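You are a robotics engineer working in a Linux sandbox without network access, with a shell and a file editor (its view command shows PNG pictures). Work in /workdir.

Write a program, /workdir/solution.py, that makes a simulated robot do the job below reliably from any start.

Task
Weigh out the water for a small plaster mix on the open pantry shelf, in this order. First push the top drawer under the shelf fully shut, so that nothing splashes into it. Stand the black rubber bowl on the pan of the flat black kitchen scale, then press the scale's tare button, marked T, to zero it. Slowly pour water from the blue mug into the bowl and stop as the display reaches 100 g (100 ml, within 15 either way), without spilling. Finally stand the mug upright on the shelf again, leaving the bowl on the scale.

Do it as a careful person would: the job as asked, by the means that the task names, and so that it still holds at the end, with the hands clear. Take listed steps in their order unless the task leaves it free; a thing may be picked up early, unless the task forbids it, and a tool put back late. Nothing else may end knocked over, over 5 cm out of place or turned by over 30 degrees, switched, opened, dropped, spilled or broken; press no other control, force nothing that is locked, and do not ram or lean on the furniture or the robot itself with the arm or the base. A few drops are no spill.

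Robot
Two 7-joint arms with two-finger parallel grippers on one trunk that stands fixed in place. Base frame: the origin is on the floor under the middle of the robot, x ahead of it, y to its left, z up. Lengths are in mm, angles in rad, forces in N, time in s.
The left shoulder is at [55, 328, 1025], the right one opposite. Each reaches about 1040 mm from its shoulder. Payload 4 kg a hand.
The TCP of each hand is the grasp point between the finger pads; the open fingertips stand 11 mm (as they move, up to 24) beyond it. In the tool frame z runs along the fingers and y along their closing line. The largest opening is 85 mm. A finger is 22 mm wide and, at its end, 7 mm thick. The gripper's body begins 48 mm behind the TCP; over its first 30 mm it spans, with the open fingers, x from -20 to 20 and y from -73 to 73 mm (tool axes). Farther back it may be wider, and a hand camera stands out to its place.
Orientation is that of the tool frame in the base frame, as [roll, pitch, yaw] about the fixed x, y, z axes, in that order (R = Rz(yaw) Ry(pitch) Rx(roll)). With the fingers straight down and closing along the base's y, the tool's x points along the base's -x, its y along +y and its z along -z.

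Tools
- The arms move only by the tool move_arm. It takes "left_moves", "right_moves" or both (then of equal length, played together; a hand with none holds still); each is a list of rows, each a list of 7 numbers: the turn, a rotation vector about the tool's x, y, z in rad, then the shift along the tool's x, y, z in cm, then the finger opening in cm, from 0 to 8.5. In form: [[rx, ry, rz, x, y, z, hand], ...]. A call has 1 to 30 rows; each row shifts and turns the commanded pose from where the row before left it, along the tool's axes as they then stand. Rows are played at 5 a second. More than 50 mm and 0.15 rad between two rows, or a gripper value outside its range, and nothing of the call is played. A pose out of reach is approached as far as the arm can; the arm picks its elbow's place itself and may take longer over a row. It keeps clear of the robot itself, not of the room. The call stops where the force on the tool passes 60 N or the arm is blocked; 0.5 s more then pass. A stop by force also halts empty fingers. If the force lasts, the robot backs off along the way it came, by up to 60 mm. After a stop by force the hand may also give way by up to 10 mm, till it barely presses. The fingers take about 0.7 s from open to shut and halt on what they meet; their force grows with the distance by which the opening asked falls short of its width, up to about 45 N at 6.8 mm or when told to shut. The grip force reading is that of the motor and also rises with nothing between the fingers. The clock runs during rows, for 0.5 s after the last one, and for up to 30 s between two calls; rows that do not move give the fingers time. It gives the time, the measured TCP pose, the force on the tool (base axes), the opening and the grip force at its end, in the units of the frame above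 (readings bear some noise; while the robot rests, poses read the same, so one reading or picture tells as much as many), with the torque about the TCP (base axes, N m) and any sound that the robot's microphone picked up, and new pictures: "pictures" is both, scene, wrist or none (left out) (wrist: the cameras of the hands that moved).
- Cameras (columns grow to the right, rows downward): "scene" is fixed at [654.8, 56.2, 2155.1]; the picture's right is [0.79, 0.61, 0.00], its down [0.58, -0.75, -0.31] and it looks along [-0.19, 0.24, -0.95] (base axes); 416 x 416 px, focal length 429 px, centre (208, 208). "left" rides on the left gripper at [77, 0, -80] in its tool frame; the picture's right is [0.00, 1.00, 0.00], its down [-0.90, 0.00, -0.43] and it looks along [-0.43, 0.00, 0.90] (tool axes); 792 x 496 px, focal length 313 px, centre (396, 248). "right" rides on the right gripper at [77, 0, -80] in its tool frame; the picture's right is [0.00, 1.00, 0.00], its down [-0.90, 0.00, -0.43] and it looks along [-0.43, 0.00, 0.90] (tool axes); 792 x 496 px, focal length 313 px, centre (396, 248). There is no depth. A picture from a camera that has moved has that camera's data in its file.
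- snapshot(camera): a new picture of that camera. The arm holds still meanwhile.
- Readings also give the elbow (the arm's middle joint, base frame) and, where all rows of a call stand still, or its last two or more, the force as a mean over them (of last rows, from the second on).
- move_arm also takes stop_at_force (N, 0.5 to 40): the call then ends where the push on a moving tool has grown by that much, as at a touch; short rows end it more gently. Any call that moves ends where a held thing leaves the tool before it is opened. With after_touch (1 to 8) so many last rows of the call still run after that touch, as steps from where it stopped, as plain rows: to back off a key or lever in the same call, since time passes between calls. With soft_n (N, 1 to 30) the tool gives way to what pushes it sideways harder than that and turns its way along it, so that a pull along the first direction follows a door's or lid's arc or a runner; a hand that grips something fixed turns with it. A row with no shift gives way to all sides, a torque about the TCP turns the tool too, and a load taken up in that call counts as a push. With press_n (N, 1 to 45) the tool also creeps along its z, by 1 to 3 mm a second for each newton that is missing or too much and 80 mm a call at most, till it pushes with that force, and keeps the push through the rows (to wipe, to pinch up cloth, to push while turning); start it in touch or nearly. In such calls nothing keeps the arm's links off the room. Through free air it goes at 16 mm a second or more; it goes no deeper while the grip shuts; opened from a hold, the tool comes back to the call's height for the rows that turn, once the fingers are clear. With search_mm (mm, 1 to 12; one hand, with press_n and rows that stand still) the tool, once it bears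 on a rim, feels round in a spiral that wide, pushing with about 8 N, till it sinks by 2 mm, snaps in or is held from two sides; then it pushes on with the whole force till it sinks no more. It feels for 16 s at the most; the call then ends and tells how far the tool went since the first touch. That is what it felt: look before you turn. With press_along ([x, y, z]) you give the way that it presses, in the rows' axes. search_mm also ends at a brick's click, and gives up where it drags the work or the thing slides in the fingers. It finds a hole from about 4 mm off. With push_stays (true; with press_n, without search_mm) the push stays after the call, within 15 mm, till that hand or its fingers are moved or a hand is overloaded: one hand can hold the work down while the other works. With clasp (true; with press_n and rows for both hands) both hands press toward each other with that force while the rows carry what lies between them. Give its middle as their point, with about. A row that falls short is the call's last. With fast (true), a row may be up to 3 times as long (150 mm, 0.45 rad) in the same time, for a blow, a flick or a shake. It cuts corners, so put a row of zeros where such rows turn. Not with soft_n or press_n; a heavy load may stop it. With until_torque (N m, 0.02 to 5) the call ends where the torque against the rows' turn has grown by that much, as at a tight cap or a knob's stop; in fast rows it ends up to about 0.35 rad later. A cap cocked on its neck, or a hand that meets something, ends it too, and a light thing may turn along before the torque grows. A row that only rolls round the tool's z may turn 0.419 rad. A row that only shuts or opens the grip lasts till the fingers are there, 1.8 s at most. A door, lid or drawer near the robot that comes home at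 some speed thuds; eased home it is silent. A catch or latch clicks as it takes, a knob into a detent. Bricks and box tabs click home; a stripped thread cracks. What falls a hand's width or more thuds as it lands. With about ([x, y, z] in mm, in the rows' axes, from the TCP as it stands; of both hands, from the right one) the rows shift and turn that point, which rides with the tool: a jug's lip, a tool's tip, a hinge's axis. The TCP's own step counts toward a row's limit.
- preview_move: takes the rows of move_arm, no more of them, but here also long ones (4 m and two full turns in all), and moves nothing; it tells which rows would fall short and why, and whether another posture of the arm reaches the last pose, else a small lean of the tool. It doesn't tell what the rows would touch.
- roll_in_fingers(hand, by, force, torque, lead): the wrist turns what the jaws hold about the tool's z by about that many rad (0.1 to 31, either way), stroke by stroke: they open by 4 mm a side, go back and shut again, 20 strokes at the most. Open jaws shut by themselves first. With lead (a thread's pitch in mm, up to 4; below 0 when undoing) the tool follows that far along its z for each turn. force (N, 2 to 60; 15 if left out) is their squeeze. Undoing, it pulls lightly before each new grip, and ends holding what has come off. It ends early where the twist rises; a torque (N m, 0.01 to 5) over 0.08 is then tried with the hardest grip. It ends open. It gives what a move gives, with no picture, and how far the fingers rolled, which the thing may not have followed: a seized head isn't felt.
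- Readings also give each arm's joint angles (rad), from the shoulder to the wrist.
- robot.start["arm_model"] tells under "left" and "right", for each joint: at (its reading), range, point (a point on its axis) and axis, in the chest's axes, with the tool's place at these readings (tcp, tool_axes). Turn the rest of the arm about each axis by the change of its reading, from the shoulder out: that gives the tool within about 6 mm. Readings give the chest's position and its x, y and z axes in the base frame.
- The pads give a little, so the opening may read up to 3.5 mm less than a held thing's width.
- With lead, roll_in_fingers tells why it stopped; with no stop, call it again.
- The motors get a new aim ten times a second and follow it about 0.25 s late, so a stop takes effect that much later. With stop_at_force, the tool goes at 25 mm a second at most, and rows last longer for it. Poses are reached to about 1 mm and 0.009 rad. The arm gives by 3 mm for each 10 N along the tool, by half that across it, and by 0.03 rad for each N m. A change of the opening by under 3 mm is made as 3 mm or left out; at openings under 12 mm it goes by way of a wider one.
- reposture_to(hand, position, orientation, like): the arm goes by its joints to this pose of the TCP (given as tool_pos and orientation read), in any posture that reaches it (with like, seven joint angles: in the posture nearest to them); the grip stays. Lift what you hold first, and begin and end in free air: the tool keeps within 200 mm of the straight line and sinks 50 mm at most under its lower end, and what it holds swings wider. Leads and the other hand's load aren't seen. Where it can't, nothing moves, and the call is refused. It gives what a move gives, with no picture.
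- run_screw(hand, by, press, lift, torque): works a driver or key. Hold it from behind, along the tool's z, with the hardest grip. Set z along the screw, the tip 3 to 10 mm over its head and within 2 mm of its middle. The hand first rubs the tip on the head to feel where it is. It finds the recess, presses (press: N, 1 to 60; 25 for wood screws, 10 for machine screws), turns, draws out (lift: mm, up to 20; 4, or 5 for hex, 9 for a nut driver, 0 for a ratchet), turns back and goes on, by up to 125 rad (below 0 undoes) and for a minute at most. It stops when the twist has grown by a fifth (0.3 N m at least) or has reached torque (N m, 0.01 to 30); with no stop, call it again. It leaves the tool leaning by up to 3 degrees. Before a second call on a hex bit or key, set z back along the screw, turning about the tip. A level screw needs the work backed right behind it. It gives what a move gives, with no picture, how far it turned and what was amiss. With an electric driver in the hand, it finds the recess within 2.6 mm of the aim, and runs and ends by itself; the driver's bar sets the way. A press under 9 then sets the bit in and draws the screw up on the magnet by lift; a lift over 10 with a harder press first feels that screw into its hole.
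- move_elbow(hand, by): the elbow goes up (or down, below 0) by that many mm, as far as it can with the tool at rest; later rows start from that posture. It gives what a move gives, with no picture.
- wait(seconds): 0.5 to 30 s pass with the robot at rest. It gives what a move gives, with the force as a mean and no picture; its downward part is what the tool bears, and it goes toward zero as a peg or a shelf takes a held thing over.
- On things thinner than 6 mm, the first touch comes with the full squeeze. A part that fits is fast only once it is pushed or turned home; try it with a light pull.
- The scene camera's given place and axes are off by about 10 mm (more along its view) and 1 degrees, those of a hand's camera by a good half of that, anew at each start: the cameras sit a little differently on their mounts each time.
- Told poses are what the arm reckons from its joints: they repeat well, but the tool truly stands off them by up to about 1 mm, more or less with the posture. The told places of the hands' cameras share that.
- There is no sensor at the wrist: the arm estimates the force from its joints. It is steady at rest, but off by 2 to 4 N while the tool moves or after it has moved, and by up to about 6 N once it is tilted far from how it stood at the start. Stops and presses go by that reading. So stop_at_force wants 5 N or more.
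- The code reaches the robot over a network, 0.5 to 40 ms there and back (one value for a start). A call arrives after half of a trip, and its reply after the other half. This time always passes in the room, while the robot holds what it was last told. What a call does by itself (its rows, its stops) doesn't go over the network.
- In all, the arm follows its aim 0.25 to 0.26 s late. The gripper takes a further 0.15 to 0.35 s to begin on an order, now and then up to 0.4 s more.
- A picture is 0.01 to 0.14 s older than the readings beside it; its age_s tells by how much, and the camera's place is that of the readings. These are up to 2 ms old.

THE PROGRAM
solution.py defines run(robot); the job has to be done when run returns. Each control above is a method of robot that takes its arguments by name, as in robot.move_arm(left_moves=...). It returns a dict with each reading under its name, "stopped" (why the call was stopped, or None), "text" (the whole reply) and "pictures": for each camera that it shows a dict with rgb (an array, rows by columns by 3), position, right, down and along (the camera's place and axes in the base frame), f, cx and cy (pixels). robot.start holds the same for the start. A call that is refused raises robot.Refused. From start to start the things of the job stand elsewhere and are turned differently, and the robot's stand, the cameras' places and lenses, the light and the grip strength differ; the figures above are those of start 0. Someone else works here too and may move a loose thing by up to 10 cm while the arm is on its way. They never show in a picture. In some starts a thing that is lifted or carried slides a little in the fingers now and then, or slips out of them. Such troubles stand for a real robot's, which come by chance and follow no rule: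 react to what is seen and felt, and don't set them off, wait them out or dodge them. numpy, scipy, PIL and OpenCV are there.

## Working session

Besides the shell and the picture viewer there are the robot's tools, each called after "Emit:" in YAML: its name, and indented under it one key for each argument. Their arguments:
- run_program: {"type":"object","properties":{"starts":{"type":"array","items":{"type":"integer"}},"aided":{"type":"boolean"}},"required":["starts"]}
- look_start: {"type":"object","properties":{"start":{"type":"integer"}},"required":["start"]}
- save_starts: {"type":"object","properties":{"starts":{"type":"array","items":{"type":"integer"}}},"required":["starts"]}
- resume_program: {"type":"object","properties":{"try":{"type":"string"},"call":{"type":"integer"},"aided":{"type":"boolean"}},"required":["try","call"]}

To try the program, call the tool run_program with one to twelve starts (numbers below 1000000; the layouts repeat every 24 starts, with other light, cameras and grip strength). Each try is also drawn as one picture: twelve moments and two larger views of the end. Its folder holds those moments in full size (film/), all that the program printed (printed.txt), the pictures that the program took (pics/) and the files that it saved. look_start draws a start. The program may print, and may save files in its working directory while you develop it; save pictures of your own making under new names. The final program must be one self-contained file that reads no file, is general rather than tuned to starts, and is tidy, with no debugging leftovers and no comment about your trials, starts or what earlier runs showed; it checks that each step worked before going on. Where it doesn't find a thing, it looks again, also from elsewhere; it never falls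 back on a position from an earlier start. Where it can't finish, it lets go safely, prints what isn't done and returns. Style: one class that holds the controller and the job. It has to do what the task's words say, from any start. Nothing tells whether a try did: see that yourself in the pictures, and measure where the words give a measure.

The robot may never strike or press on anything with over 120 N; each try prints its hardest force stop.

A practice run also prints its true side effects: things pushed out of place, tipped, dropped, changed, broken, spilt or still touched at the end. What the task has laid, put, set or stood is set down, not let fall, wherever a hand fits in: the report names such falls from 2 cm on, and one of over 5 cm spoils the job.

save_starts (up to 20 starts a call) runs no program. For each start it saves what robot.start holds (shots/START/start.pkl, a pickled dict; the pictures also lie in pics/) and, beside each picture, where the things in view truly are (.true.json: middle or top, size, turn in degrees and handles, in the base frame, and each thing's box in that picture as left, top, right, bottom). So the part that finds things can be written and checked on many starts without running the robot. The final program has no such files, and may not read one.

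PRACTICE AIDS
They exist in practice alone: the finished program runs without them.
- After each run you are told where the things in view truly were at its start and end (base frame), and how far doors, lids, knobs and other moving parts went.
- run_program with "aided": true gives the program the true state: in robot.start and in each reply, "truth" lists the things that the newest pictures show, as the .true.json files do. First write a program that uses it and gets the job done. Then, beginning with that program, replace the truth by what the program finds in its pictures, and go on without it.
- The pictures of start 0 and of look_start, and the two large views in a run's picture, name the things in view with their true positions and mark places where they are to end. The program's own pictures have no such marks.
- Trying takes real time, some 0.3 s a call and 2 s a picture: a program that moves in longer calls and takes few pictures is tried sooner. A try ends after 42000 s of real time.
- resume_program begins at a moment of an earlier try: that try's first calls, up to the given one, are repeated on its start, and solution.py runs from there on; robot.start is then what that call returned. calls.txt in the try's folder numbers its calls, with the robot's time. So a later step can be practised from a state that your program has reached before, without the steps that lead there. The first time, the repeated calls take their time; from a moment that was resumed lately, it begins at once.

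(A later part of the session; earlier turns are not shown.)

```bash
cd /workdir; cat dev/see.py
```

```text
    # ---- Seeing ----

    def view(self, camera, picture):
        """A picture as how dark and how blue each pixel is, with what the robot itself hides."""
        rgb = cv2.GaussianBlur(np.float32(picture["rgb"]), (0, 0), 0.7)
        rgb /= np.float32(np.median(rgb[rgb.sum(2) >= np.median(rgb.sum(2))] + 1, axis=0))
        axes = np.transpose([picture["right"], picture["down"], picture["along"]])
        view = SimpleNamespace(
            camera=camera, told=frame(picture["position"], Rotation.from_matrix(axes).as_rotvec()),
            f=picture["f"], centre=np.float32([picture["cx"], picture["cy"]]) - 0.5,
            dark=-np.log(rgb.mean(2) + 0.07), blue=np.log((rgb[..., 2] + 0.2) / (rgb[..., 0] + 0.2)), robot=[])
        for hand in HANDS:
            balls = self.hand_balls(self.state[hand + "_grip_width"])
            balls = np.column_stack([carry(self.pose(hand), balls[:, :3]), balls[:, 3] + (20 if camera == "scene" else 3)])
            view.robot += [balls[k:k + 8:2] for k in range(32) if k % 4 < 2] + [balls[36:37 if hand == camera else 39]]
            if hand != camera:
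                view.robot += [balls[k:k + 2] for k in range(39, len(balls) - 1)]
                view.robot += list(self.body_balls(hand, self.joints(hand)[None])[:7, None] + (0, 0, 0, 15))
        return view

    def eye(self, view):
        return view.told @ self.mount[view.camera]

    @staticmethod
    def project(view, points):
        """Pixels of points in the camera's frame, and the pixels per mm there."""
        size = np.float32(view.f) / np.where(points[..., 2:] > 20, points[..., 2:], np.float32(np.nan))
        return view.centre + size * points[..., :2], size

    def feature(self, view, name):
        """The image in which a thing stands out, blank where something else is in the way."""
        image = view.blue.clip(0, 0.8) if name == "mug" else view.dark.copy()
        held = name == "mug" and self.load and self.load.hand == view.camera
        shapes = [] if name == "pads" or held else list(view.robot)
        for other in {"bay": ("scale", "bowl", "mug"), "scale": ("bowl", "mug"), "bowl": ("mug",), "rim": ("mug",)}.get(name, ()):
            if other in self.things:
                balls = self.vessel_balls(other) if other in WALLS else np.insert(
                    np.transpose(choices((-65, 65), (-90, 90), (5,))), 3, 22, 1)
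                shapes.append(np.column_stack([carry(self.things[other], balls[:, :3]), balls[:, 3] + 5]))
        for balls in shapes:
            middle, size = self.project(view, carry(np.linalg.inv(self.eye(view)), balls[:, :3]))
            rim = (middle[:, None] + (size * balls[:, 3:])[:, None] * ring(1.1, 0, 12)[:, :2]).reshape(-1, 2)
            rim = rim[np.isfinite(rim[:, 0])]
            if len(rim):
                cv2.fillConvexPoly(image, cv2.convexHull(np.int32(rim)), np.nan)
        return image

    def outline(self, name, eyes):
        """The edges that a thing shows to eyes (n, 3) in its frame; each has the thing on its left."""
        if name == "pads":
            pad = np.concatenate([strokes(np.linspace(start, end, count)) for start, end, count in PAD_EDGES])
            return np.concatenate([pad, pad[:, ::-1] * (1, -1, 1)])[None]
        if name == "bay":
            x, y = SHELF_HALF
            lines = [np.linspace((-x + 30, y, 0), (x - 30, y, 0), 19)]
            lines += [np.linspace((side, -y + 20, 0), (side, y - 30, 0), 11) for side in (-x, x)]
            lines += [np.linspace((side, y, 30), (side, y, 330), 6) for side in (-x, x)]
            return both_ways(np.concatenate([strokes(line) for line in lines]))[None]
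        if name == "display":
            return rectangle(*DISPLAY_SIZE, 2, 8)[None, :, ::-1]
        if name == "scale":
            width, depth, height = SCALE_SIZE
            corners = arc(14, 0, np.zeros(1))[0, 1::3]
            corners += np.sign(corners.mean(1, keepdims=True)) * (width / 2 - 14, depth / 2 - 14, 0)
            sides = np.concatenate([rectangle(width, depth, 14, 10), corners])
            outward = np.cross(sides[:, 1] - sides[:, 0], Z)
            facing = ((eyes[:, None] - sides[:, 0]) * outward).sum(2) > 0
            sides = sides + np.where(facing, 3, height - 2)[..., None, None] * Z
            display = rectangle(*DISPLAY_SIZE, 2, 5)[:, ::-1] + DISPLAY
            return np.concatenate([sides, np.broadcast_to(display, (len(eyes), *display.shape))], 1)
        foot, rim, height, half = WALLS.get(name, WALLS["bowl"])
        toward, away = heading_of(eyes), np.hypot(eyes[:, 0], eyes[:, 1]) + 1e-6
        if name == "rim":
            return np.concatenate([arc(rim + half, height - 1, toward), arc(rim - half, height, toward)[:, 12:-12]], 1)
        seen = np.arccos(np.minimum(1, (foot + half + (rim - foot) * eyes[:, 2] / height) / away))
        angle = np.radians(np.arange(-175, 180, 10))
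        facing = (np.abs(angle) < seen[:, None])[..., None, None]
        lip = arc(rim - half, height, toward) if name == "bowl" else arc(rim + 1, height - 1, toward)[:, :, ::-1]
        sides = [strokes(np.linspace(spoke(foot + half, 2, turn), spoke(rim + half, height - 1, turn), 7, axis=1))
                 for turn in (toward + seen, toward - seen)]
        sides = np.concatenate([sides[0], sides[1][:, :, ::-1]], 1)
        parts = [np.where(facing, arc(foot + half, 2, toward), arc(rim + half, height - 1, toward)),
                 np.where(facing, lip, np.nan)[:, 9:-9], np.where(seen[:, None, None, None] > 0.9, sides, np.nan)]
        if name == "mug":
            sight = HANDLE - eyes[:, None]
            nearest = -(HANDLE[:, :2] * sight[..., :2]).sum(2) / (sight[..., :2] ** 2).sum(2)
            within = np.sort((np.array([0, height]) - HANDLE[:, 2:]) / sight[..., 2:])
            passing = HANDLE + sight * np.clip(nearest, within[..., 0], within[..., 1])[..., None]
            free = np.hypot(passing[..., 0], passing[..., 1]) > rim + half
            tube = both_ways(strokes(np.where(free[..., None], HANDLE, np.nan)))
            outward = np.cross(tube[:, :, 1] - tube[:, :, 0], eyes[:, None] - tube[:, :, 0])
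            parts.append(tube + 5 * (outward / np.linalg.norm(outward, axis=2, keepdims=True))[:, :, None])
        return np.concatenate(parts, 1)

    def trace(self, view, name, poses):
        """A thing's outline at each pose, in the picture: pixels, outward normals, pixels per mm."""
        local = np.linalg.inv(self.eye(view)) @ poses
        lines = self.outline(name, place_of(np.linalg.inv(local)))
        points = np.float32(carry(local, lines.reshape(len(lines), -1, 3))).reshape(len(poses), -1, 2, 3)
        ends, size = self.project(view, points)
        step = ends[:, :, 1] - ends[:, :, 0]
        normals = step[..., ::-1] * np.float32([-1, 1]) / (np.linalg.norm(step, axis=2, keepdims=True) + 1e-6)
        return (ends[:, :, 0] + ends[:, :, 1]) / 2, normals, size[:, :, 0], lines

    def match(self, view, image, name, poses, reach):
        """How much of a thing's outline shows within reach (mm) at each pose, less what is missing."""
        scores = []
        for first in range(0, len(poses), 2000):
            middles, normals, size, lines = self.trace(view, name, poses[first:first + 2000])
            out = normals * np.maximum(size * reach, 1.5)
            inside = np.max([sample(image, middles + share * out) for share in (-1, -0.5, 0, 0.5, 1)], 0)
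            contrast = (inside - sample(image, middles + 2 * out + normals)) / SOUGHT[name][2]
            scores.append(np.nansum(1.5 * np.clip(contrast, 0, 1) - 0.5, 1) / np.isfinite(lines.sum((2, 3))).sum(1))
        return np.concatenate(scores)

    def search(self, view, name, poses):
        """The best matching pose near any of the poses, and its score."""
        image = self.feature(view, name)
        reach, radius, _ = SOUGHT[name]
        x, y, turn = choices((-1, 0, 1), (-1, 0, 1), (-1, 0, 1) if radius else (0,))
        for reach in reach * 0.7 ** np.arange(4):
            score = self.match(view, image, name, poses, reach)
            best = np.argsort(-score)[:30]
            steps = along(X, x * reach / 2) @ along(Y, y * reach / 2) @ about(Z, turn * reach / 2 / max(radius, 1))
            found, poses = poses[best[0]], (poses[best, None] @ steps).reshape(-1, 4, 4)
        return found, score.max()

    def align(self, view, name, pose, spread, pivot=None, reach=8.0):
        """Fits a thing's outline to the picture's edges. Returns its pose and the share that fits.

        spread is how far it may shift along and turn about the axes of the pivot, or its own.
        """
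        image = self.feature(view, name)
        pivot = pose if pivot is None else pivot
        change, before, after = np.zeros(6), np.linalg.inv(self.eye(view)) @ pivot, np.linalg.inv(pivot) @ pose
        for width in (reach, reach / 2, reach / 4):
            pose = pivot @ frame(*(change * spread).reshape(2, 3)) @ after
            middles, normals, size, lines = (part[0] for part in self.trace(view, name, pose[None]))
            offsets = np.maximum(3, size * width) * np.linspace(-1, 1, 41)
            across = middles[:, None] + offsets[..., None] * normals[:, None]
            inner, outer = (0 * normals, 14 * size * normals) if name == "bay" else (-normals, normals)
            drop = np.mean([sample(image, across + (inner + k * normals[:, ::-1] * (1, -1))[:, None]) -
                            sample(image, across + (outer + k * normals[:, ::-1] * (1, -1))[:, None]) for k in (-1.5, 0, 1.5)], 0)
            strength = np.nan_to_num(drop).max(1) / SOUGHT[name][2]
            good = (strength > 0.15) & np.isfinite(drop[:, 10:31]).all(1)
            edges = across[np.arange(len(across)), np.nan_to_num(drop).argmax(1)][good]
            points, normals = carry(after, lines[good].mean(1)), normals[good]
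            slack = (1.2 if name == "bay" else 0.4) + size[good, 0] * width / 8

            def misses(change):
                pixels = self.project(view, carry(before @ frame(*(change * spread).reshape(2, 3)), points))[0]
                return np.nan_to_num(((pixels - edges) * normals).sum(1)) / slack

            def errors(change):
                miss = misses(change)
                return np.r_[np.sign(miss) * np.sqrt(np.log1p(miss ** 2) * np.minimum(1, strength[good])), change]

            change = least_squares(errors, change, max_nfev=30).x
        return pivot @ frame(*(change * spread).reshape(2, 3)) @ after, np.sum(np.abs(misses(change)) < 2) / np.isfinite(lines.sum((1, 2))).sum()

    def spot(self, view, image, pose, xs, ys):
        """The image on a grid in the xy plane of a frame."""
        points = np.stack([*np.meshgrid(xs, ys), np.zeros((len(ys), len(xs)))], -1)
        return sample(image, self.project(view, carry(np.linalg.inv(self.eye(view)) @ pose, points))[0])

    def look(self, camera, settle=True):
        if settle and camera in HANDS:
            self.state = self.robot.wait(seconds=0.5)
        return self.view(camera, self.robot.snapshot(camera=camera)["pictures"][camera])

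    def calibrate(self, view):
        """Finds how a hand's camera sits on its mount from where it sees the open fingers."""
        tool, across = self.pose(view.camera), np.arange(-13, 14, 1.5)
        near = self.eye(view) @ shifts(across, across, np.arange(-25, 26, 2.5)) @ np.linalg.inv(self.eye(view)) @ tool
        pads = self.search(view, "pads", near)[0]
        pivot = pads @ np.linalg.inv(tool) @ self.eye(view)
        pads, share = self.align(view, "pads", pads, (4, 4, 6, .005, .005, .005), pivot, reach=1.6)
        if share > 0.5:
            self.remount(view, pads, tool)

    def remount(self, view, seen, true):
        """Corrects a camera's place, so that what it saw at one pose lies at another."""
        self.mount[view.camera] = np.linalg.inv(view.told) @ true @ np.linalg.inv(seen) @ self.eye(view)

    def find_bay(self, view):
        """The bay by the shadows in its corners, or None; near where it is known to be, if it is."""
        if "bay" in self.things:
            poses = self.things["bay"] @ shifts(*[np.arange(-50, 51, 25)] * 2)
        else:
            poses = shifts(np.arange(-250, 251, 25), np.arange(650, 1151, 25), [SHELF_HEIGHT])
            poses = (about(Z, np.arange(-162, -17, 3) * DEG)[:, None] @ poses).reshape(-1, 4, 4)
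        bay, score = self.search(view, "bay", poses)
        if score < 0.3:
            return None
        if view.camera == "scene":
            return self.align(view, "bay", bay, (8, 8, 8, .008, .008, .008), self.eye(view), reach=20)[0]
        return self.align(view, "bay", bay, (10, 10, 0, 0, 0, .02), reach=20)[0]

    def bound_drawer(self, view):
        """The drawer can't stand out to where the brown floor shows through the plane of its top."""
        across, depths = np.arange(-350, 351, 10), np.arange(RAIL_SHUT - 300, RAIL_SHUT - 30, 4)
        blue = self.spot(view, view.blue, self.things["bay"] @ along(Z, RAIL_TOP), across, depths)
        floor = np.convolve((blue < -0.12).mean(1) > 0.3, np.ones(7))[:len(depths)] == 7
        self.rail = depths[floor].max(initial=self.rail)

    def settled(self, name, poses):
        """A thing's poses as it rests there: on the shelf, on the scale, or a bowl leaning on the scale's edge."""
        poses = upright(poses)
        if name == "scale" or "scale" not in self.things:
            return poses
        scale, foot, half = self.things["scale"], WALLS[name][0], np.multiply(SCALE_SIZE, 0.5)
        local = carry(np.linalg.inv(scale), place_of(poses)) * (1, 1, 0)
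        outward = (local - local.clip(-half, half)) @ scale[:3, :3].T
        away = np.linalg.norm(outward, axis=1)
        lean = np.arctan(SCALE_SIZE[2] / (away + foot)) * ((away > 0) & (away < foot - 6) & (name == "bowl"))
        places = place_of(poses) + np.outer(np.where(away > 0, foot * np.sin(lean), SCALE_SIZE[2]), Z)
        return frame(places, np.cross(Z, outward) * (lean / (away + 1e-9))[:, None]) @ frame(turn=turn_of(poses))

    def locate(self, view, name, enough=None, within=170.0):
        """Looks for a loose thing where it was, and wherever it may have gone. Tells whether it was seen.

        enough is the least score; left out, it follows from how much of the thing should be in view.
        """
        reach, radius, _ = SOUGHT[name]
        turns = about(Z, np.linspace(0, 2 * np.pi, max(1, int(0.75 * radius / reach) * 4), endpoint=False))
        poses = self.things["bay"] @ shifts(np.arange(-470, 471, 1.4 * reach), np.arange(-250, 221, 1.4 * reach))
        last = self.things.get(name)
        if last is not None:
            poses = poses[distance(poses, last) < within]
        pose, score = self.search(view, name, (self.settled(name, poses)[:, None] @ turns).reshape(-1, 4, 4))
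        guesses = [pose]
        if last is not None:
            near, near_score = self.search(view, name, last[None])
            if near_score > score - (0.04 if name == "mug" else 0.35 if on_scale(last) else 0.15):
                guesses, score = [last, near], near_score
        if score < (enough or np.clip(0.5 * self.shown(view, name), 0.13, 0.4)):
            return False
        shape = "rim" if name == "bowl" and on_scale(guesses[0]) else name
        fits = [self.align(view, shape, guess, (10, 10, 1, .003, .003, 0.2 if radius else 0), reach=6) for guess in guesses]
        pose, share = max(fits, key=lambda fit: fit[1] - distance(fit[0], guesses[0]) / 200)
        coarse = view.camera == "scene" or (shape == "rim" and share < 0.4)
        if not coarse or last is None or distance(pose, last) > 25:
            self.things[name] = self.settled(name, pose[None])[0]
        return True

    def shown(self, view, name):
        """The share of a thing's outline that should be in view."""
        middles, _, _, lines = self.trace(view, name, self.things[name][None])
        return np.isfinite(sample(self.feature(view, name), middles)).sum() / np.isfinite(lines.sum((2, 3))).sum()

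    def inspect(self, hand, name):
        """Takes a close look at a thing, and notes whatever else shows clearly."""
        view = self.look(hand)
        bay, share = self.align(view, "bay", self.things["bay"], (3, 3, 0, 0, 0, .003), reach=16)
        if share > 0.25:
            self.things["bay"] = bay
        if name not in [other for other in LOOSE if self.locate(view, other, None if other == name else 0.6)]:
            raise RuntimeError(f"the {name} is not where it was")
        return view

    def read(self, view, likely=0):
        """The grams that the scale's display shows, or None. In doubt it takes the figure nearer the likely one."""
        near = self.things["scale"] @ frame(DISPLAY) @ shifts(*[np.arange(-12, 13, 4)] * 2)
        display = self.search(view, "display", near)[0]
        display = self.align(view, "display", display, (5, 5, 3, .02, .02, .05), reach=3)[0]
        readings = [(0.55, None)]
        for layout in ("# g", "## g", "### g", "-# g", "-## g"):
            advances = np.array([ADVANCES[kind] for kind in layout])
            size = min(FONT_SIZE / 100, LINE_WIDTH / advances.sum())
            cells = []
            for kind, left, advance in zip(layout, np.cumsum(advances) - advances - advances.sum() / 2, advances):
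                if kind != " ":
                    xs, ys = size * (left + np.arange(-4, advance + 2)), size * np.arange(-49, 53)
                    cell = np.nan_to_num(self.spot(view, view.dark, display, xs, ys))
                    cells.append([(cv2.matchTemplate(cell, glyph(letter), cv2.TM_CCOEFF_NORMED).max(), letter)
                                  for letter in ("0123456789" if kind == "#" else kind)])
            for letters in product(*cells):
                scores, text = zip(*letters)
                grams = int("".join(text[:-1]))
                fit = (min(scores) + sum(scores) / len(scores)) / 2
                readings.append((fit - min(abs(grams - likely) / 500, 0.08), grams))
        return max(readings, key=lambda reading: reading[0])[1]
```

```bash
cd /workdir; cat dev/job.py
```

```text
    # ---- Ways for the steps of the job ----

    def park_ways(self, hand):
        """Poses back toward the hand's own shoulder and out to its side."""
        side = 1 if hand == "left" else -1
        swivel, reach, height, dip = choices(np.arange(0, 100, 15) * DEG * side, (420, 500), (1250, 1330), (30 * DEG, 55 * DEG))
        shoulder = np.multiply(self.robot.start["arm_model"][hand]["point"][1], (1, 1, 0))
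        ways = chain(frame(shoulder) @ about(Z, swivel) @ along(X, reach) @ along(Z, height) @ aim(0, dip))
        cost = self.hand_cost(hand, ways, WIDE, walls=50, things=40) + np.abs(np.abs(swivel) - 35 * DEG)
        return ways, cost + 3 * np.exp(-self.gap("things", place_of(ways[:, 0]), hand) / 100)

    def lookout_ways(self, hand):
        """Poses whose camera sees the whole shelf and the floor before the drawer."""
        across, out, height, veer = choices(np.arange(-300, 301, 75), (-450, -400, -350), (340, 400, 460),
                                            np.arange(-30, 31, 15) * DEG)
        eyes = self.things["bay"] @ frame(np.transpose([across, out, height])) @ aim(np.pi / 2 + veer, 58 * DEG)
        ways = chain(eyes @ about(Y, CAMERA_DIP) @ frame(-place_of(CAMERA)))
        cost = np.abs(across + 100 * (1 if hand == "left" else -1)) / 150 + np.abs(out + 400) / 100 + np.abs(veer)
        return ways, cost + np.abs(height - 400) / 100 + self.hand_cost(hand, ways, WIDE, walls=30)

    def drawer_ways(self, hand):
        """Pushes on the drawer's top rail with shut fingers: ready, at the rail, shut."""
        bay = self.things["bay"]
        across, slant, dip, roll = choices(np.arange(-240, 241, 60), np.arange(-45, 46, 15) * DEG,
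                                           np.array([5, 15, 25]) * DEG, np.array([-90, 0, 90]) * DEG)
        tool = bay @ along(X, across) @ along(Z, RAIL_MIDDLE) @ aim(np.pi / 2 + slant, dip, roll)
        tool = tool @ along(Z, -self.fingertip(0) + 2)
        inward = bay[:3, 1]
        corners = carry(tool, [(x, y, self.fingertip(0) - 1) for x in (-10, 10) for y in (-6.5, 6.5)])
        lead = corners[np.arange(len(tool)), np.argmax(corners @ inward, 1)] - place_of(bay)
        tool = along(Z, 0.7 * (RAIL_MIDDLE - lead[:, 2])) @ along(inward, -lead @ inward) @ tool
        ways = chain(*[along(inward, depth) @ tool for depth in (self.rail - 35, RAIL_SHUT + 5)])
        cost = self.hand_cost(hand, ways, 0, drawer=None) + np.abs(across) / 300 + np.abs(slant) + 0.3 * np.abs(roll)
        return ways, cost + self.hand_cost(hand, ways[:, :1], WIDE, things=2, drawer=10)

    def approach(self, poses, grip):
        """Ways to grips at these poses: from above the things, to just before the vessel, to the grip."""
        before = poses @ along(Z, -grip.back)
        return chain(self.lifted(before @ along(Z, -45)), before, poses)

    def pinches(self, hand, name):
        """Grips on a vessel's rim, one finger inside, with their costs."""
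        vessel = self.things[name]
        foot, rim, height, _ = WALLS[name]
        veer, dip, side = choices(np.arange(-60, 61, 15) * DEG, np.arange(30, 81, 10) * DEG, (-1, 1))
        lean = np.arctan((rim - foot) / height)
        poses = (vessel @ about(Z, self.bearing(hand, vessel) + veer - heading_of(vessel[:3, 0])) @ along(Y, side * rim)
                 @ along(Z, height) @ about(X, -side * lean) @ along(Z, -10) @ aim(0, dip) @ along(Z, -8))
        ways = self.approach(poses, PINCH)
        cost = self.hand_cost(hand, ways, PINCH.opening, **{name: 1.5, "handle": 4}) + self.overreach(hand, ways)
        return ways, cost + 0.3 * np.abs(veer) + np.maximum(0, 55 * DEG - dip) * 2

    def clasps(self, hand):
        """Grips round the mug's body, with their costs."""
        mug = self.things["mug"]
        veer, dip, height = choices(np.arange(-78, 79, 6) * DEG, np.arange(10, 61, 10) * DEG, (50, 60, 70))
        poses = frame(place_of(mug)) @ along(Z, height) @ aim(self.bearing(hand, mug) + veer, dip)
        ways = self.approach(poses, CLASP)
        cost = self.hand_cost(hand, ways, WIDE, mug=1.5, handle=4, walls=6) + self.overreach(hand, ways)
        return ways, cost + 0.3 * np.abs(veer) + (height - 50) / 40

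    def move_ways(self, hand, name, grip, ends, efforts):
        """Ways that take a vessel, carry it low to one of the ends and leave it there.

        Also returns their costs and their ends.
        """
        vessel = self.things[name]
        grips, cost = self.pinches(hand, name) if grip is PINCH else self.clasps(hand)
        pick, goal = np.int32(choices(np.argsort(cost)[:24], range(len(ends))))
        start, end = np.tile(vessel, (len(pick), 1, 1)), ends[goal]
        level = np.maximum(vessel[2, 3], end[:, 2, 3]) + 15
        load = chain(start, along(Z, level - vessel[2, 3]) @ start, along(Z, level - end[:, 2, 3]) @ end, end)
        tools = load @ (np.linalg.inv(vessel) @ grips[pick, -1])[:, None]
        tools = chain(tools, self.approach(tools[:, -1], grip)[:, 1::-1])
        cost = cost[pick] + efforts[goal] + self.overreach(hand, tools)
        alive = np.isfinite(cost)
        if alive.any():
            cost[alive] += self.hand_cost(hand, tools[alive], grip.opening, **self.own(name)) / 2
            cost[alive] += self.load_cost(hand, load[alive, 1:3], name, walls=-5, scale=3) / 2
        return chain(grips[pick], tools[:, 1:]), cost, end

    def bowl_ways(self, hand):
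        bowl, pan = self.things["bowl"], self.things["scale"] @ frame(PAN)
        turn = heading_of(bowl[:3, 0]) + self.bearing(hand, pan) - self.bearing(hand, bowl)
        ends = frame(place_of(pan)) @ about(Z, turn + np.arange(-45, 46, 15) * DEG)
        return self.move_ways(hand, "bowl", PINCH, ends, np.zeros(len(ends)))

    def tare_ways(self, hand):
        """Presses on the button with the lowest edge of the shut fingers: above, near, down."""
        button = frame(carry(self.things["scale"], [BUTTON])[0])
        veer, dip = choices(np.arange(-45, 46, 15) * DEG, np.arange(25, 81, 10) * DEG)
        press = button @ aim(self.bearing(hand, button) + veer, dip) @ frame((9, 0, 1 - self.fingertip(0)))
        ways = chain(self.lifted(press @ along(Z, -40)), along(Z, 15) @ press, along(Z, -4) @ press)
        cost = self.hand_cost(hand, ways, 0, scale=None) + 0.3 * np.abs(veer) + np.abs(dip - 60 * DEG)
        return ways, cost

    def mug_ways(self, hand, grip):
        """Ways that stand the mug beside the scale with its handle slanting away from the robot."""
        mug, scale = self.things["mug"], self.things["scale"]
        across, depth, turn = choices((-260, -190, 190, 260), (-130, -40), np.arange(0, 360, 20) * DEG)
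        beside = carry(np.linalg.inv(self.things["bay"]), [place_of(scale)])[0, 0]
        ends = self.things["bay"] @ along(X, np.clip(beside + across, -400, 400)) @ along(Y, depth) @ about(Z, turn)
        slant = np.abs((heading_of(ends[:, :3, 0]) - self.bearing("left", ends) + np.pi) % (2 * np.pi) - np.pi)
        effort = distance(ends, mug) / 150 + 2 * np.abs(slant - 55 * DEG)
        effort += np.linalg.norm(turn_of(np.linalg.inv(mug) @ ends), axis=1)
        effort += self.load_cost(hand, chain(ends), "mug", scale=35, walls=50)
        best = np.argsort(effort)[:60]
        return self.move_ways(hand, "mug", grip, ends[best], effort[best])

    def pour_poses(self, hold, aside, heading, tilts):
        """The mug's poses over the bowl at each tilt, as low as it and the hand can go.

        hold is the tool in the mug's frame; the lip that pours lies aside of the tool's line, and
        the tool keeps its heading throughout. Slow water clings to the mug's side, so that side
        stays over the bowl from lip to foot. Also returns the lip's heights over the bowl's rim.
        """
        _, radius, height, _ = WALLS["mug"]
        lip = heading_of(hold[:, :3, 2]) + aside
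        tilted = about(Y, tilts) @ (frame((-radius, 0, -height)) @ about(Z, -lip))[:, None]
        facing = heading[:, None] - heading_of((tilted @ hold[:, None])[..., :3, 2])
        poses = about(Z, facing) @ along(X, np.interp(tilts / DEG, *LIP_PAST_MIDDLE)) @ tilted
        hand, mug = self.hand_balls(2 * radius)[:-3], self.vessel_balls("mug")
        centres = np.concatenate([carry(poses @ hold[:, None], hand[:, :3]), carry(poses, mug[:, :3])], 2)
        radii = np.r_[hand[:, 3], mug[:, 3]]
        _, rim, depth, _ = WALLS["bowl"]
        outside = np.hypot(centres[..., 0], centres[..., 1]) - rim
        floor = 9 - np.clip(np.abs(outside) - radii - 9, 0, np.where(outside > 0, depth - 5, DEEPEST_DIP))
        rise = (floor + radii - centres[..., 2]).max(2)
        return frame(place_of(self.things["bowl"])) @ along(Z, depth + rise) @ poses, rise

    def pour_ways(self, hand):
        """Ways that clasp the mug, bring it over the bowl and tilt it, with their costs and settings."""
        mug = self.things["mug"]
        clasps, cost = self.clasps(hand)
        ranks = np.linspace(0, 1, 16) ** 1.5 * max(0, np.isfinite(cost).sum() - 1) * 0.9
        pick, aside, veer = choices(np.argsort(cost)[np.unique(np.int32(ranks))], ASIDES, np.arange(-45, 46, 15) * DEG)
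        pick = np.int32(pick)
        hold = np.linalg.inv(mug) @ clasps[pick, -1]
        free = np.cos(heading_of(hold[:, :3, 2]) + aside) < np.cos(55 * DEG)
        heading = self.bearing(hand, self.things["bowl"]) + veer
        tilts = np.array([0, 20, 40, 55, 70, 80]) * DEG
        poses, rise = self.pour_poses(hold, aside, heading, tilts)
        start = np.tile(mug, (len(pick), 1, 1))
        load = chain(start, along(Z, poses[:, 0, 2, 3] - mug[2, 3]) @ start, poses)
        tools = load @ hold[:, None]
        cost = cost[pick] + self.overreach(hand, tools) + rise[:, 3:].mean(1) / 15 + 0.3 * np.abs(veer)
        cost += np.where(free, np.maximum(0, np.abs(aside) - 30 * DEG) * 8, np.inf)
        cost += max(0, mug[1, 3] if hand == "right" else -mug[1, 3]) / 50
        alive = np.isfinite(cost)
        if alive.any():
            cost[alive] += self.hand_cost(hand, tools[alive, 1:], 78, **self.own("mug"), bowl=4, walls=4) / 2
            cost[alive] += self.load_cost(hand, load[alive, 1:], "mug", bowl=2, walls=0) / 2
        return chain(clasps[pick], tools[:, 1:]), cost, aside, heading

    def carry_ways(self, hand, goal):
        """Ways that carry the held mug low as far as they can, and only then rise to a pose over the bowl."""
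        rise = along(Z, goal[2, 3] - self.load_pose()[2, 3])
        highs = fill(np.array([[rise @ self.load_pose(), goal]]), 20)[0]
        load = chain(np.tile(self.load_pose(), (len(highs), 1, 1)), np.linalg.inv(rise) @ highs, highs,
                     np.tile(goal, (len(highs), 1, 1)))
        cost = self.hand_cost(hand, load @ self.load.hold, 78, **self.own("mug"), walls=4, shelf=2)
        cost += self.load_cost(hand, load, "mug", bowl=6, walls=0) + distance(highs, goal) / 30
        return load @ self.load.hold, cost

    def watch_ways(self, hand, busy):
        """Poses whose camera sees the display past the balls that the other arm will sweep, and the mug above it."""
        display = self.things["scale"] @ frame(DISPLAY)
        veer, dip, away, above = choices(np.arange(-90, 91, 15) * DEG, np.arange(30, 71, 10) * DEG,
                                         (190, 230, 280, 350, 430), np.array([-14, -4, 6, 20]) * DEG)
        heading = self.bearing(hand, display) + veer
        eyes = frame(place_of(display)) @ aim(heading, dip) @ along(Z, -away)
        tools = eyes @ about(Y, CAMERA_DIP - above) @ frame(-place_of(CAMERA))
        ways = chain(self.lifted(tools), tools)
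        cost = self.hand_cost(hand, ways, WIDE, robot=None) + self.overreach(hand, ways)
        mug = carry(np.linalg.inv(tools @ CAMERA), carry(self.things["bowl"], [Z * 115]))[:, 0]
        cost += away / np.sqrt(np.sin(dip)) / 100 + np.clip(np.arctan2(-mug[:, 1], mug[:, 2]) / DEG - 27, 0, 20) / 6
        alive = np.flatnonzero(np.isfinite(cost))
        balls = self.hand_balls(WIDE)
        spare = (ball_gap(np.float32(carry(ways[alive], balls[:, :3])), busy) - balls[:, 3]).min((1, 2)) - 35
        corners = carry(display, [(x, y, 0) for x in (-30, 0, 30) for y in (-12, 12)])
        sight = corners[:, None] + (place_of(eyes)[alive, None, None] - corners[:, None]) * np.linspace(0.05, 1, 20)[:, None]
        seen = np.minimum(ball_gap(np.float32(sight), busy), self.gap("bowl", sight, hand)).min((1, 2))
        cost[alive] += np.where((spare < 0) | (seen < 0), np.inf, 2 * np.exp(-np.abs(spare) / 25) + 2 * np.exp(-np.abs(seen) / 10))
        return ways, cost
```

```bash
cd /workdir; cat dev/seq.py
```

```text
    # ---- Handling things ----

    def reach(self, plan, what):
        """Brings the hand to the beginning of a plan's way."""
        if plan is None:
            raise RuntimeError(f"no way to {what}")
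        self.swing(plan.hand, plan.track[0])
        self.go(plan.hand, plan.way[0])

    def park(self, hand):
        plan = self.choose(self.park_ways, [hand], keep=30)
        if plan is None:
            raise RuntimeError(f"no place to park the {hand} arm")
        self.swing(hand, plan.track[0])
        self.parked.add(hand)

    def close_in(self, plan, ways_for, name, opening, point=(0, 0, 0), suits=None):
        """Brings the hand to just before a point on a thing, following it if it is moved meanwhile."""
        self.reach(plan, f"the {name}")
        hand = plan.hand
        self.grip(hand, opening)
        for _ in range(3):
            self.inspect(hand, name)
            plan = self.choose(ways_for, [hand], from_here=True, suits=suits)
            if plan is None:
                break
            self.go(hand, plan.way[0])
            self.exits[hand] = plan.way[:1]
            if self.feel(hand, plan.way[1], 12, step=10):
                break
            before = self.things[name]
            self.inspect(hand, name)
            shift = carry(self.things[name], [point])[0] - carry(before, [point])[0]
            if np.linalg.norm(shift) < 9 and np.linalg.norm(turn_of(np.linalg.inv(before) @ self.things[name])) < 0.2:
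                plan.way[1:4] = frame(shift) @ plan.way[1:4]
                self.go(hand, plan.way[1])
                self.exits[hand] = plan.way[1::-1]
                return plan
            self.go(hand, *self.exits.pop(hand))
        raise RuntimeError(f"can't close in on the {name} from here")

    def take(self, plan, name, grip):
        """Goes on to the plan's grip and shuts the fingers on the vessel."""
        hand, home = plan.hand, self.things[name]
        if self.feel(hand, plan.way[2], 10, step=8):
            raise RuntimeError(f"the fingers ran against the {name}")
        if not grip.least < self.grip(hand, 0) < grip.most:
            self.grip(hand, grip.opening)
            raise RuntimeError(f"the fingers missed the {name}")
        self.load = SimpleNamespace(hand=hand, name=name, grip=grip, hold=np.linalg.inv(home) @ plan.way[2], trail=[home])

    def load_pose(self):
        return self.command[self.load.hand] @ np.linalg.inv(self.load.hold)

    def move_load(self, *poses, step=12.0):
        """Takes the held vessel through poses of its own."""
        self.go(self.load.hand, *(np.array(poses) @ self.load.hold), step=step, turn=0.05)
        self.things[self.load.name] = poses[-1]

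    def lift_load(self, *poses):
        """Lifts the held vessel gently and carries it on, noting the way back."""
        for pose in poses:
            self.move_load(pose, step=5.0 if len(self.load.trail) == 1 else 12.0)
            self.load.trail.append(pose)

    def nudge(self, view, mug, pivot, moves):
        """The mug after the move about a pivot that best matches the picture; small moves are preferred."""
        poses = pivot @ moves @ np.linalg.inv(pivot) @ mug
        return poses[np.argmax(self.match(view, self.feature(view, "mug"), "mug", poses, 1.5) - distance(poses, mug) / 130)]

    def gauge(self, side_view=None):
        """Sees how the mug lies in the fingers: its place from the hand that holds it, its lean from the side.

        Returns how far its foot has slid.
        """
        load = self.load
        tool, slides = self.pose(load.hand), np.arange(-14, 15, 2)
        view = self.look(load.hand, settle=False)
        before = tool @ np.linalg.inv(load.hold)
        mug = self.nudge(view, before, tool, shifts(slides, [0], slides))
        mug, share = self.align(view, "mug", mug, (4, 2, 4, 0, 0, 0), tool, reach=4)
        if share < 0.15:
            mug = before
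        if side_view:
            mouth = frame(carry(mug, [Z * WALLS["mug"][2]])[0], turn_of(tool))
            mug = self.nudge(side_view, mug, mouth, about(Y, np.arange(-20, 21) * DEG))
        load.hold = np.linalg.inv(mug) @ tool
        return distance(mug, before)

    def set_down(self, spot):
        """Lowers the held vessel till it stands, and lets go."""
        hand, name, grip = self.load.hand, self.load.name, self.load.grip
        self.move_load(along(Z, 15) @ spot)
        goal = along(Z, -30) @ spot @ self.load.hold
        for _ in range(4):
            height = self.load_pose()[2, 3]
            if not self.feel(hand, goal, 6, step=3) or self.load_pose()[2, 3] < spot[2, 3] + 4:
                break
            if height - self.load_pose()[2, 3] < 1.5:
                break
        self.things[name] = self.settled(name, self.load_pose()[None])[0]
        self.load = None
        self.exits[hand] = self.approach(self.command[hand][None], grip)[0, 1::-1]
        self.grip(hand, grip.opening)

    def put_back(self):
        """Stands the held vessel where it was taken from."""
        load = self.load
        if self.state[load.hand + "_grip_width"] < load.grip.least:
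            self.load, self.exits[load.hand] = None, ()
            return
        if load.grip is CLASP and self.tilt() > 10 * DEG:
            self.tilt_to(0.0, 2 * DEG)
        for pose in load.trail[:0:-1]:
            self.move_load(pose)
            if load.grip is CLASP:
                self.gauge()
        self.set_down(load.trail[0])

    def back_off(self, hand):
        """Leaves the way the hand came, or straight up, and opens it."""
        exits = self.exits.pop(hand, ())
        self.go(hand, *(exits if len(exits) else [self.lifted(self.command[hand])]), step=15)
        if self.opening[hand] != WIDE:
            self.grip(hand, WIDE)

    def withdraw(self):
        """Puts back whatever is held and parks both hands."""
        if self.load:
            self.put_back()
        busy = [hand for hand in HANDS if hand not in self.parked]
        for hand in busy:
            self.back_off(hand)
        for hand in busy:
            self.park(hand)

    # ---- Finding the things ----

    def look_round(self):
        """Views of the whole shelf from the hands."""
        views = []
        for hand in HANDS:
            plan = self.choose(self.lookout_ways, [hand])
            if plan:
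                self.reach(plan, "a lookout")
                views.append(self.look(hand))
                self.park(hand)
        return views

    def get_bearings(self):
        """Calibrates the hands' cameras and finds the bay roughly."""
        views = {camera: self.view(camera, picture) for camera, picture in self.state["pictures"].items()}
        bay = self.find_bay(views["scene"])
        for hand in HANDS:
            self.calibrate(views[hand])
        for hand in HANDS:
            self.go(hand, self.lifted(self.command[hand], 50))
            if bay is None:
                self.go(hand, along(Z, 150) @ self.command[hand] @ about(Y, -35 * DEG))
                bay = self.find_bay(self.look(hand))
        if bay is None:
            raise RuntimeError("the pantry shelf is not to be seen")
        self.things["bay"] = upright(bay)

    def measure_bay(self):
        """Places the bay exactly, and sees how far the drawer may stand out."""
        views = self.look_round()
        bays = [bay for bay in map(self.find_bay, views) if bay is not None]
        if not bays:
            raise RuntimeError("the hands don't see the pantry shelf")
        self.things["bay"], self.wall_doubt = upright(np.mean(bays, 0)), 0.0
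        views.append(self.look("scene"))
        bay = self.find_bay(views[-1])
        if bay is not None:
            self.remount(views[-1], bay, self.things["bay"])
        for view in views:
            self.bound_drawer(view)

    def survey(self):
        """Finds the loose things from the fixed camera, and from the hands those that don't show there."""
        view = self.look("scene")
        missing = [name for name in LOOSE if not self.locate(view, name, 0.2 if name == "mug" else 0.4, np.inf)]
        for view in self.look_round() if missing else ():
            missing = [name for name in missing if not self.locate(view, name, 0.4, np.inf)]
        if missing:
            raise RuntimeError("not to be found: " + ", ".join(missing))

    # ---- The steps of the job ----

    def shut_drawer(self):
        plan = self.choose(self.drawer_ways)
        self.reach(plan, "the drawer")
        hand, (ready, home), inward = plan.hand, plan.way, self.things["bay"][:3, 1]
        self.grip(hand, 0)
        self.exits[hand] = [ready]
        for force in (12, 12, 20, 20, 30, 40, 40, 40):
            stopped = self.feel(hand, along(inward, 30) @ home, force, step=5)
            short = (place_of(home) - place_of(self.pose(hand))) @ inward
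            if not stopped:
                raise RuntimeError("the fingers missed the drawer")
            if short < 20 and ("click" in self.state["text"] or force == 40):
                self.shut, self.rail = True, RAIL_SHUT
                return
        raise RuntimeError("the drawer does not go in")

    def bowl_on_pan(self):
        return distance(self.things["bowl"], self.things["scale"] @ frame(PAN)) < 18

    def place_bowl(self):
        plan = self.close_in(self.choose(self.bowl_ways), self.bowl_ways, "bowl", PINCH.opening)
        if self.bowl_on_pan():
            return
        self.take(plan, "bowl", PINCH)
        self.tared = self.grams > 0
        self.lift_load(*(plan.way[3:5] @ np.linalg.inv(self.load.hold)))
        self.locate(self.look(plan.hand), "scale")
        self.set_down(frame(carry(self.things["scale"], [PAN])[0], turn_of(plan.settings[0])))
        self.back_off(plan.hand)
        self.inspect(plan.hand, "bowl")

    def tare(self):
        plan = self.close_in(self.choose(self.tare_ways), self.tare_ways, "scale", 0, BUTTON)
        if not self.bowl_on_pan():
            return
        for force in (8, 14, 22, 40):
            self.feel(plan.hand, along(Z, -0.3 * force) @ plan.way[2], force, step=2)
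            clicked = "click" in self.state["text"]
            self.go(plan.hand, plan.way[1])
            if clicked:
                break
        self.back_off(plan.hand)
        grams = self.read(self.inspect(plan.hand, "scale"))
        self.tared = clicked if grams is None else grams == 0
        if not self.tared:
            raise RuntimeError("the scale is not zeroed")

    def plan_watch(self, plan):
        """A plan for the free hand to see the display all through a pour, or None."""
        mugs = fill(plan.way[None, 3:])[0, ::2] @ np.linalg.inv(plan.way[2]) @ self.things["mug"]
        middles = carry(mugs, [(0, 0, 25), (0, 0, 70), (55, 0, 55)]).reshape(-1, 3)
        busy = np.vstack([self.body_balls(plan.hand, plan.track[::3]),
                          np.column_stack([middles, np.tile([48, 48, 30], len(mugs))])])
        return self.choose(partial(self.watch_ways, busy=busy), [self.other(plan.hand)], keep=40)

    def plan_pour(self):
        return self.choose(self.pour_ways, suits=self.plan_watch)

    def eases_pouring(self, plan):
        """Whether the mug can be poured from once a plan has moved it."""
        mug, self.things["mug"] = self.things["mug"], plan.settings[0]
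        pour = self.plan_pour()
        self.things["mug"] = mug
        return pour is not None

    def shift_mug(self):
        """Stands the mug elsewhere, turned so that it can be taken for pouring."""
        for grip in (CLASP, PINCH):
            ways_for = partial(self.mug_ways, grip=grip)
            plan = self.choose(ways_for)
            if plan:
                break
        plan = self.close_in(plan, ways_for, "mug", grip.opening, suits=self.eases_pouring)
        self.take(plan, "mug", grip)
        self.lift_load(*(plan.way[3:5] @ np.linalg.inv(self.load.hold)))
        self.set_down(plan.settings[0])

    def weigh(self, eye, likely):
        """Reads the display. A mug that has slid may lean on the bowl and push it, so it is raised first."""
        for _ in range(4):
            view = self.look(eye, settle=False)
            grams = self.read(view, likely)
            if self.gauge(view) > 5:
                self.move_load(along(Z, 14) @ self.load_pose())
                self.locate(self.look(eye, settle=False), "bowl", 0.3, 40)
            elif grams is not None:
                return grams
        raise RuntimeError("the display can't be read")

    def tilt(self):
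        return np.arccos(min(1, self.load_pose()[2, 2]))

    def tilt_to(self, tilt, pace):
        """Tilts the mug over the bowl, by at most this angle in each row."""
        load = self.load
        tilts = np.linspace(self.tilt(), tilt, int(abs(tilt - self.tilt()) / pace) + 2)[1:]
        self.move_load(*self.pour_poses(load.hold[None], load.aside, load.heading[None], tilts)[0][0])

    def trickle(self, eye):
        """Tilts the mug step by step, each step worth fewer grams, till the display reaches the mark."""
        while self.grams < STOP_GRAMS:
            tilt = self.tilt()
            self.dry = tilt > 95 * DEG
            if self.dry:
                raise RuntimeError("the mug has run dry")
            grams_per_rad = min((WALLS["mug"][1] - WALLS["mug"][3]) ** 3 * np.pi / 1000 / np.cos(tilt) ** 2, 370)
            more = np.clip(0.6 * (TARGET_GRAMS - self.grams), 6, 17) / grams_per_rad
            self.tilt_to(tilt + more, more / 3.5)
            self.grams = max(self.grams, self.weigh(eye, self.grams + more * grams_per_rad * (self.grams > 0)))

    def bring_over(self, plan):
        """Carries the mug from the shelf to just above where the plan begins to tilt it."""
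        home = self.load.trail[0]
        goal = along(Z, 15) @ plan.way[4] @ np.linalg.inv(plan.way[2]) @ home
        self.lift_load(along(Z, 15) @ home)
        self.gauge()
        low = self.choose(partial(self.carry_ways, goal=goal), [plan.hand], from_here=True)
        poses = low.way[1:] @ np.linalg.inv(self.load.hold) if low else [upright(home, goal[2, 3]), goal]
        for pose in poses:
            self.lift_load(pose)
            self.gauge()

    def pour(self):
        plan = self.plan_pour()
        if plan is None:
            return self.shift_mug()
        plan = self.close_in(plan, self.pour_ways, "mug", WIDE, suits=self.plan_watch)
        self.take(plan, "mug", CLASP)
        self.load.aside, self.load.heading = plan.settings
        watch = self.plan_watch(plan)
        self.reach(watch, "watch the display")
        eye = watch.hand
        self.go(eye, watch.way[1])
        self.exits[eye] = watch.way[:1]
        grams = self.read(self.inspect(eye, "scale"), self.grams)
        if grams is None or not self.bowl_on_pan():
            raise RuntimeError("the scale is not ready for pouring")
        if grams and not self.grams:
            self.tared = False
            raise RuntimeError("the scale is not zeroed")
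        self.grams = grams
        if self.grams < ENOUGH_GRAMS:
            self.bring_over(plan)
            self.gauge(self.look(eye, settle=False))
            self.tilt_to(12 * DEG, 2 * DEG)
        while self.grams < ENOUGH_GRAMS:
            self.trickle(eye)
            self.tilt_to(self.tilt() - 14 * DEG, 2 * DEG)
            self.state = self.robot.wait(seconds=2)
            self.grams = self.weigh(eye, self.grams)
        self.poured = True

    def undone(self):
        """The steps that remain, in their order."""
        placed = "bowl" in self.things and "scale" in self.things and self.bowl_on_pan()
        steps = [(self.shut, "shut the drawer", self.shut_drawer), (placed, "stand the bowl on the scale", self.place_bowl),
                 (self.tared, "tare the scale", self.tare), (self.poured, "pour 100 g of water", self.pour)]
        return {what: step for done, what, step in steps if not done}

    def attempt(self, *actions):
        """Does the actions in turn. Tells whether all went well."""
        try:
            for action in actions:
                action()
        except (RuntimeError, self.robot.Refused) as error:
            print("setback:", error)
            self.setbacks += 1
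            return False
        return True

    def run(self):
        if self.attempt(self.get_bearings):
            for _ in range(ROUNDS):
                if self.wall_doubt and not self.attempt(self.withdraw, self.measure_bay):
                    continue
                if self.attempt(self.withdraw, self.survey):
                    steps = list(self.undone().values())
                    if not steps or self.dry:
                        break
                    self.attempt(steps[0])
            self.attempt(self.withdraw)
        for what in self.undone():
            print("not done:", what)
        print(f"the display last showed {self.grams} g")


def run(robot):
    WaterWeigher(robot).run()
```

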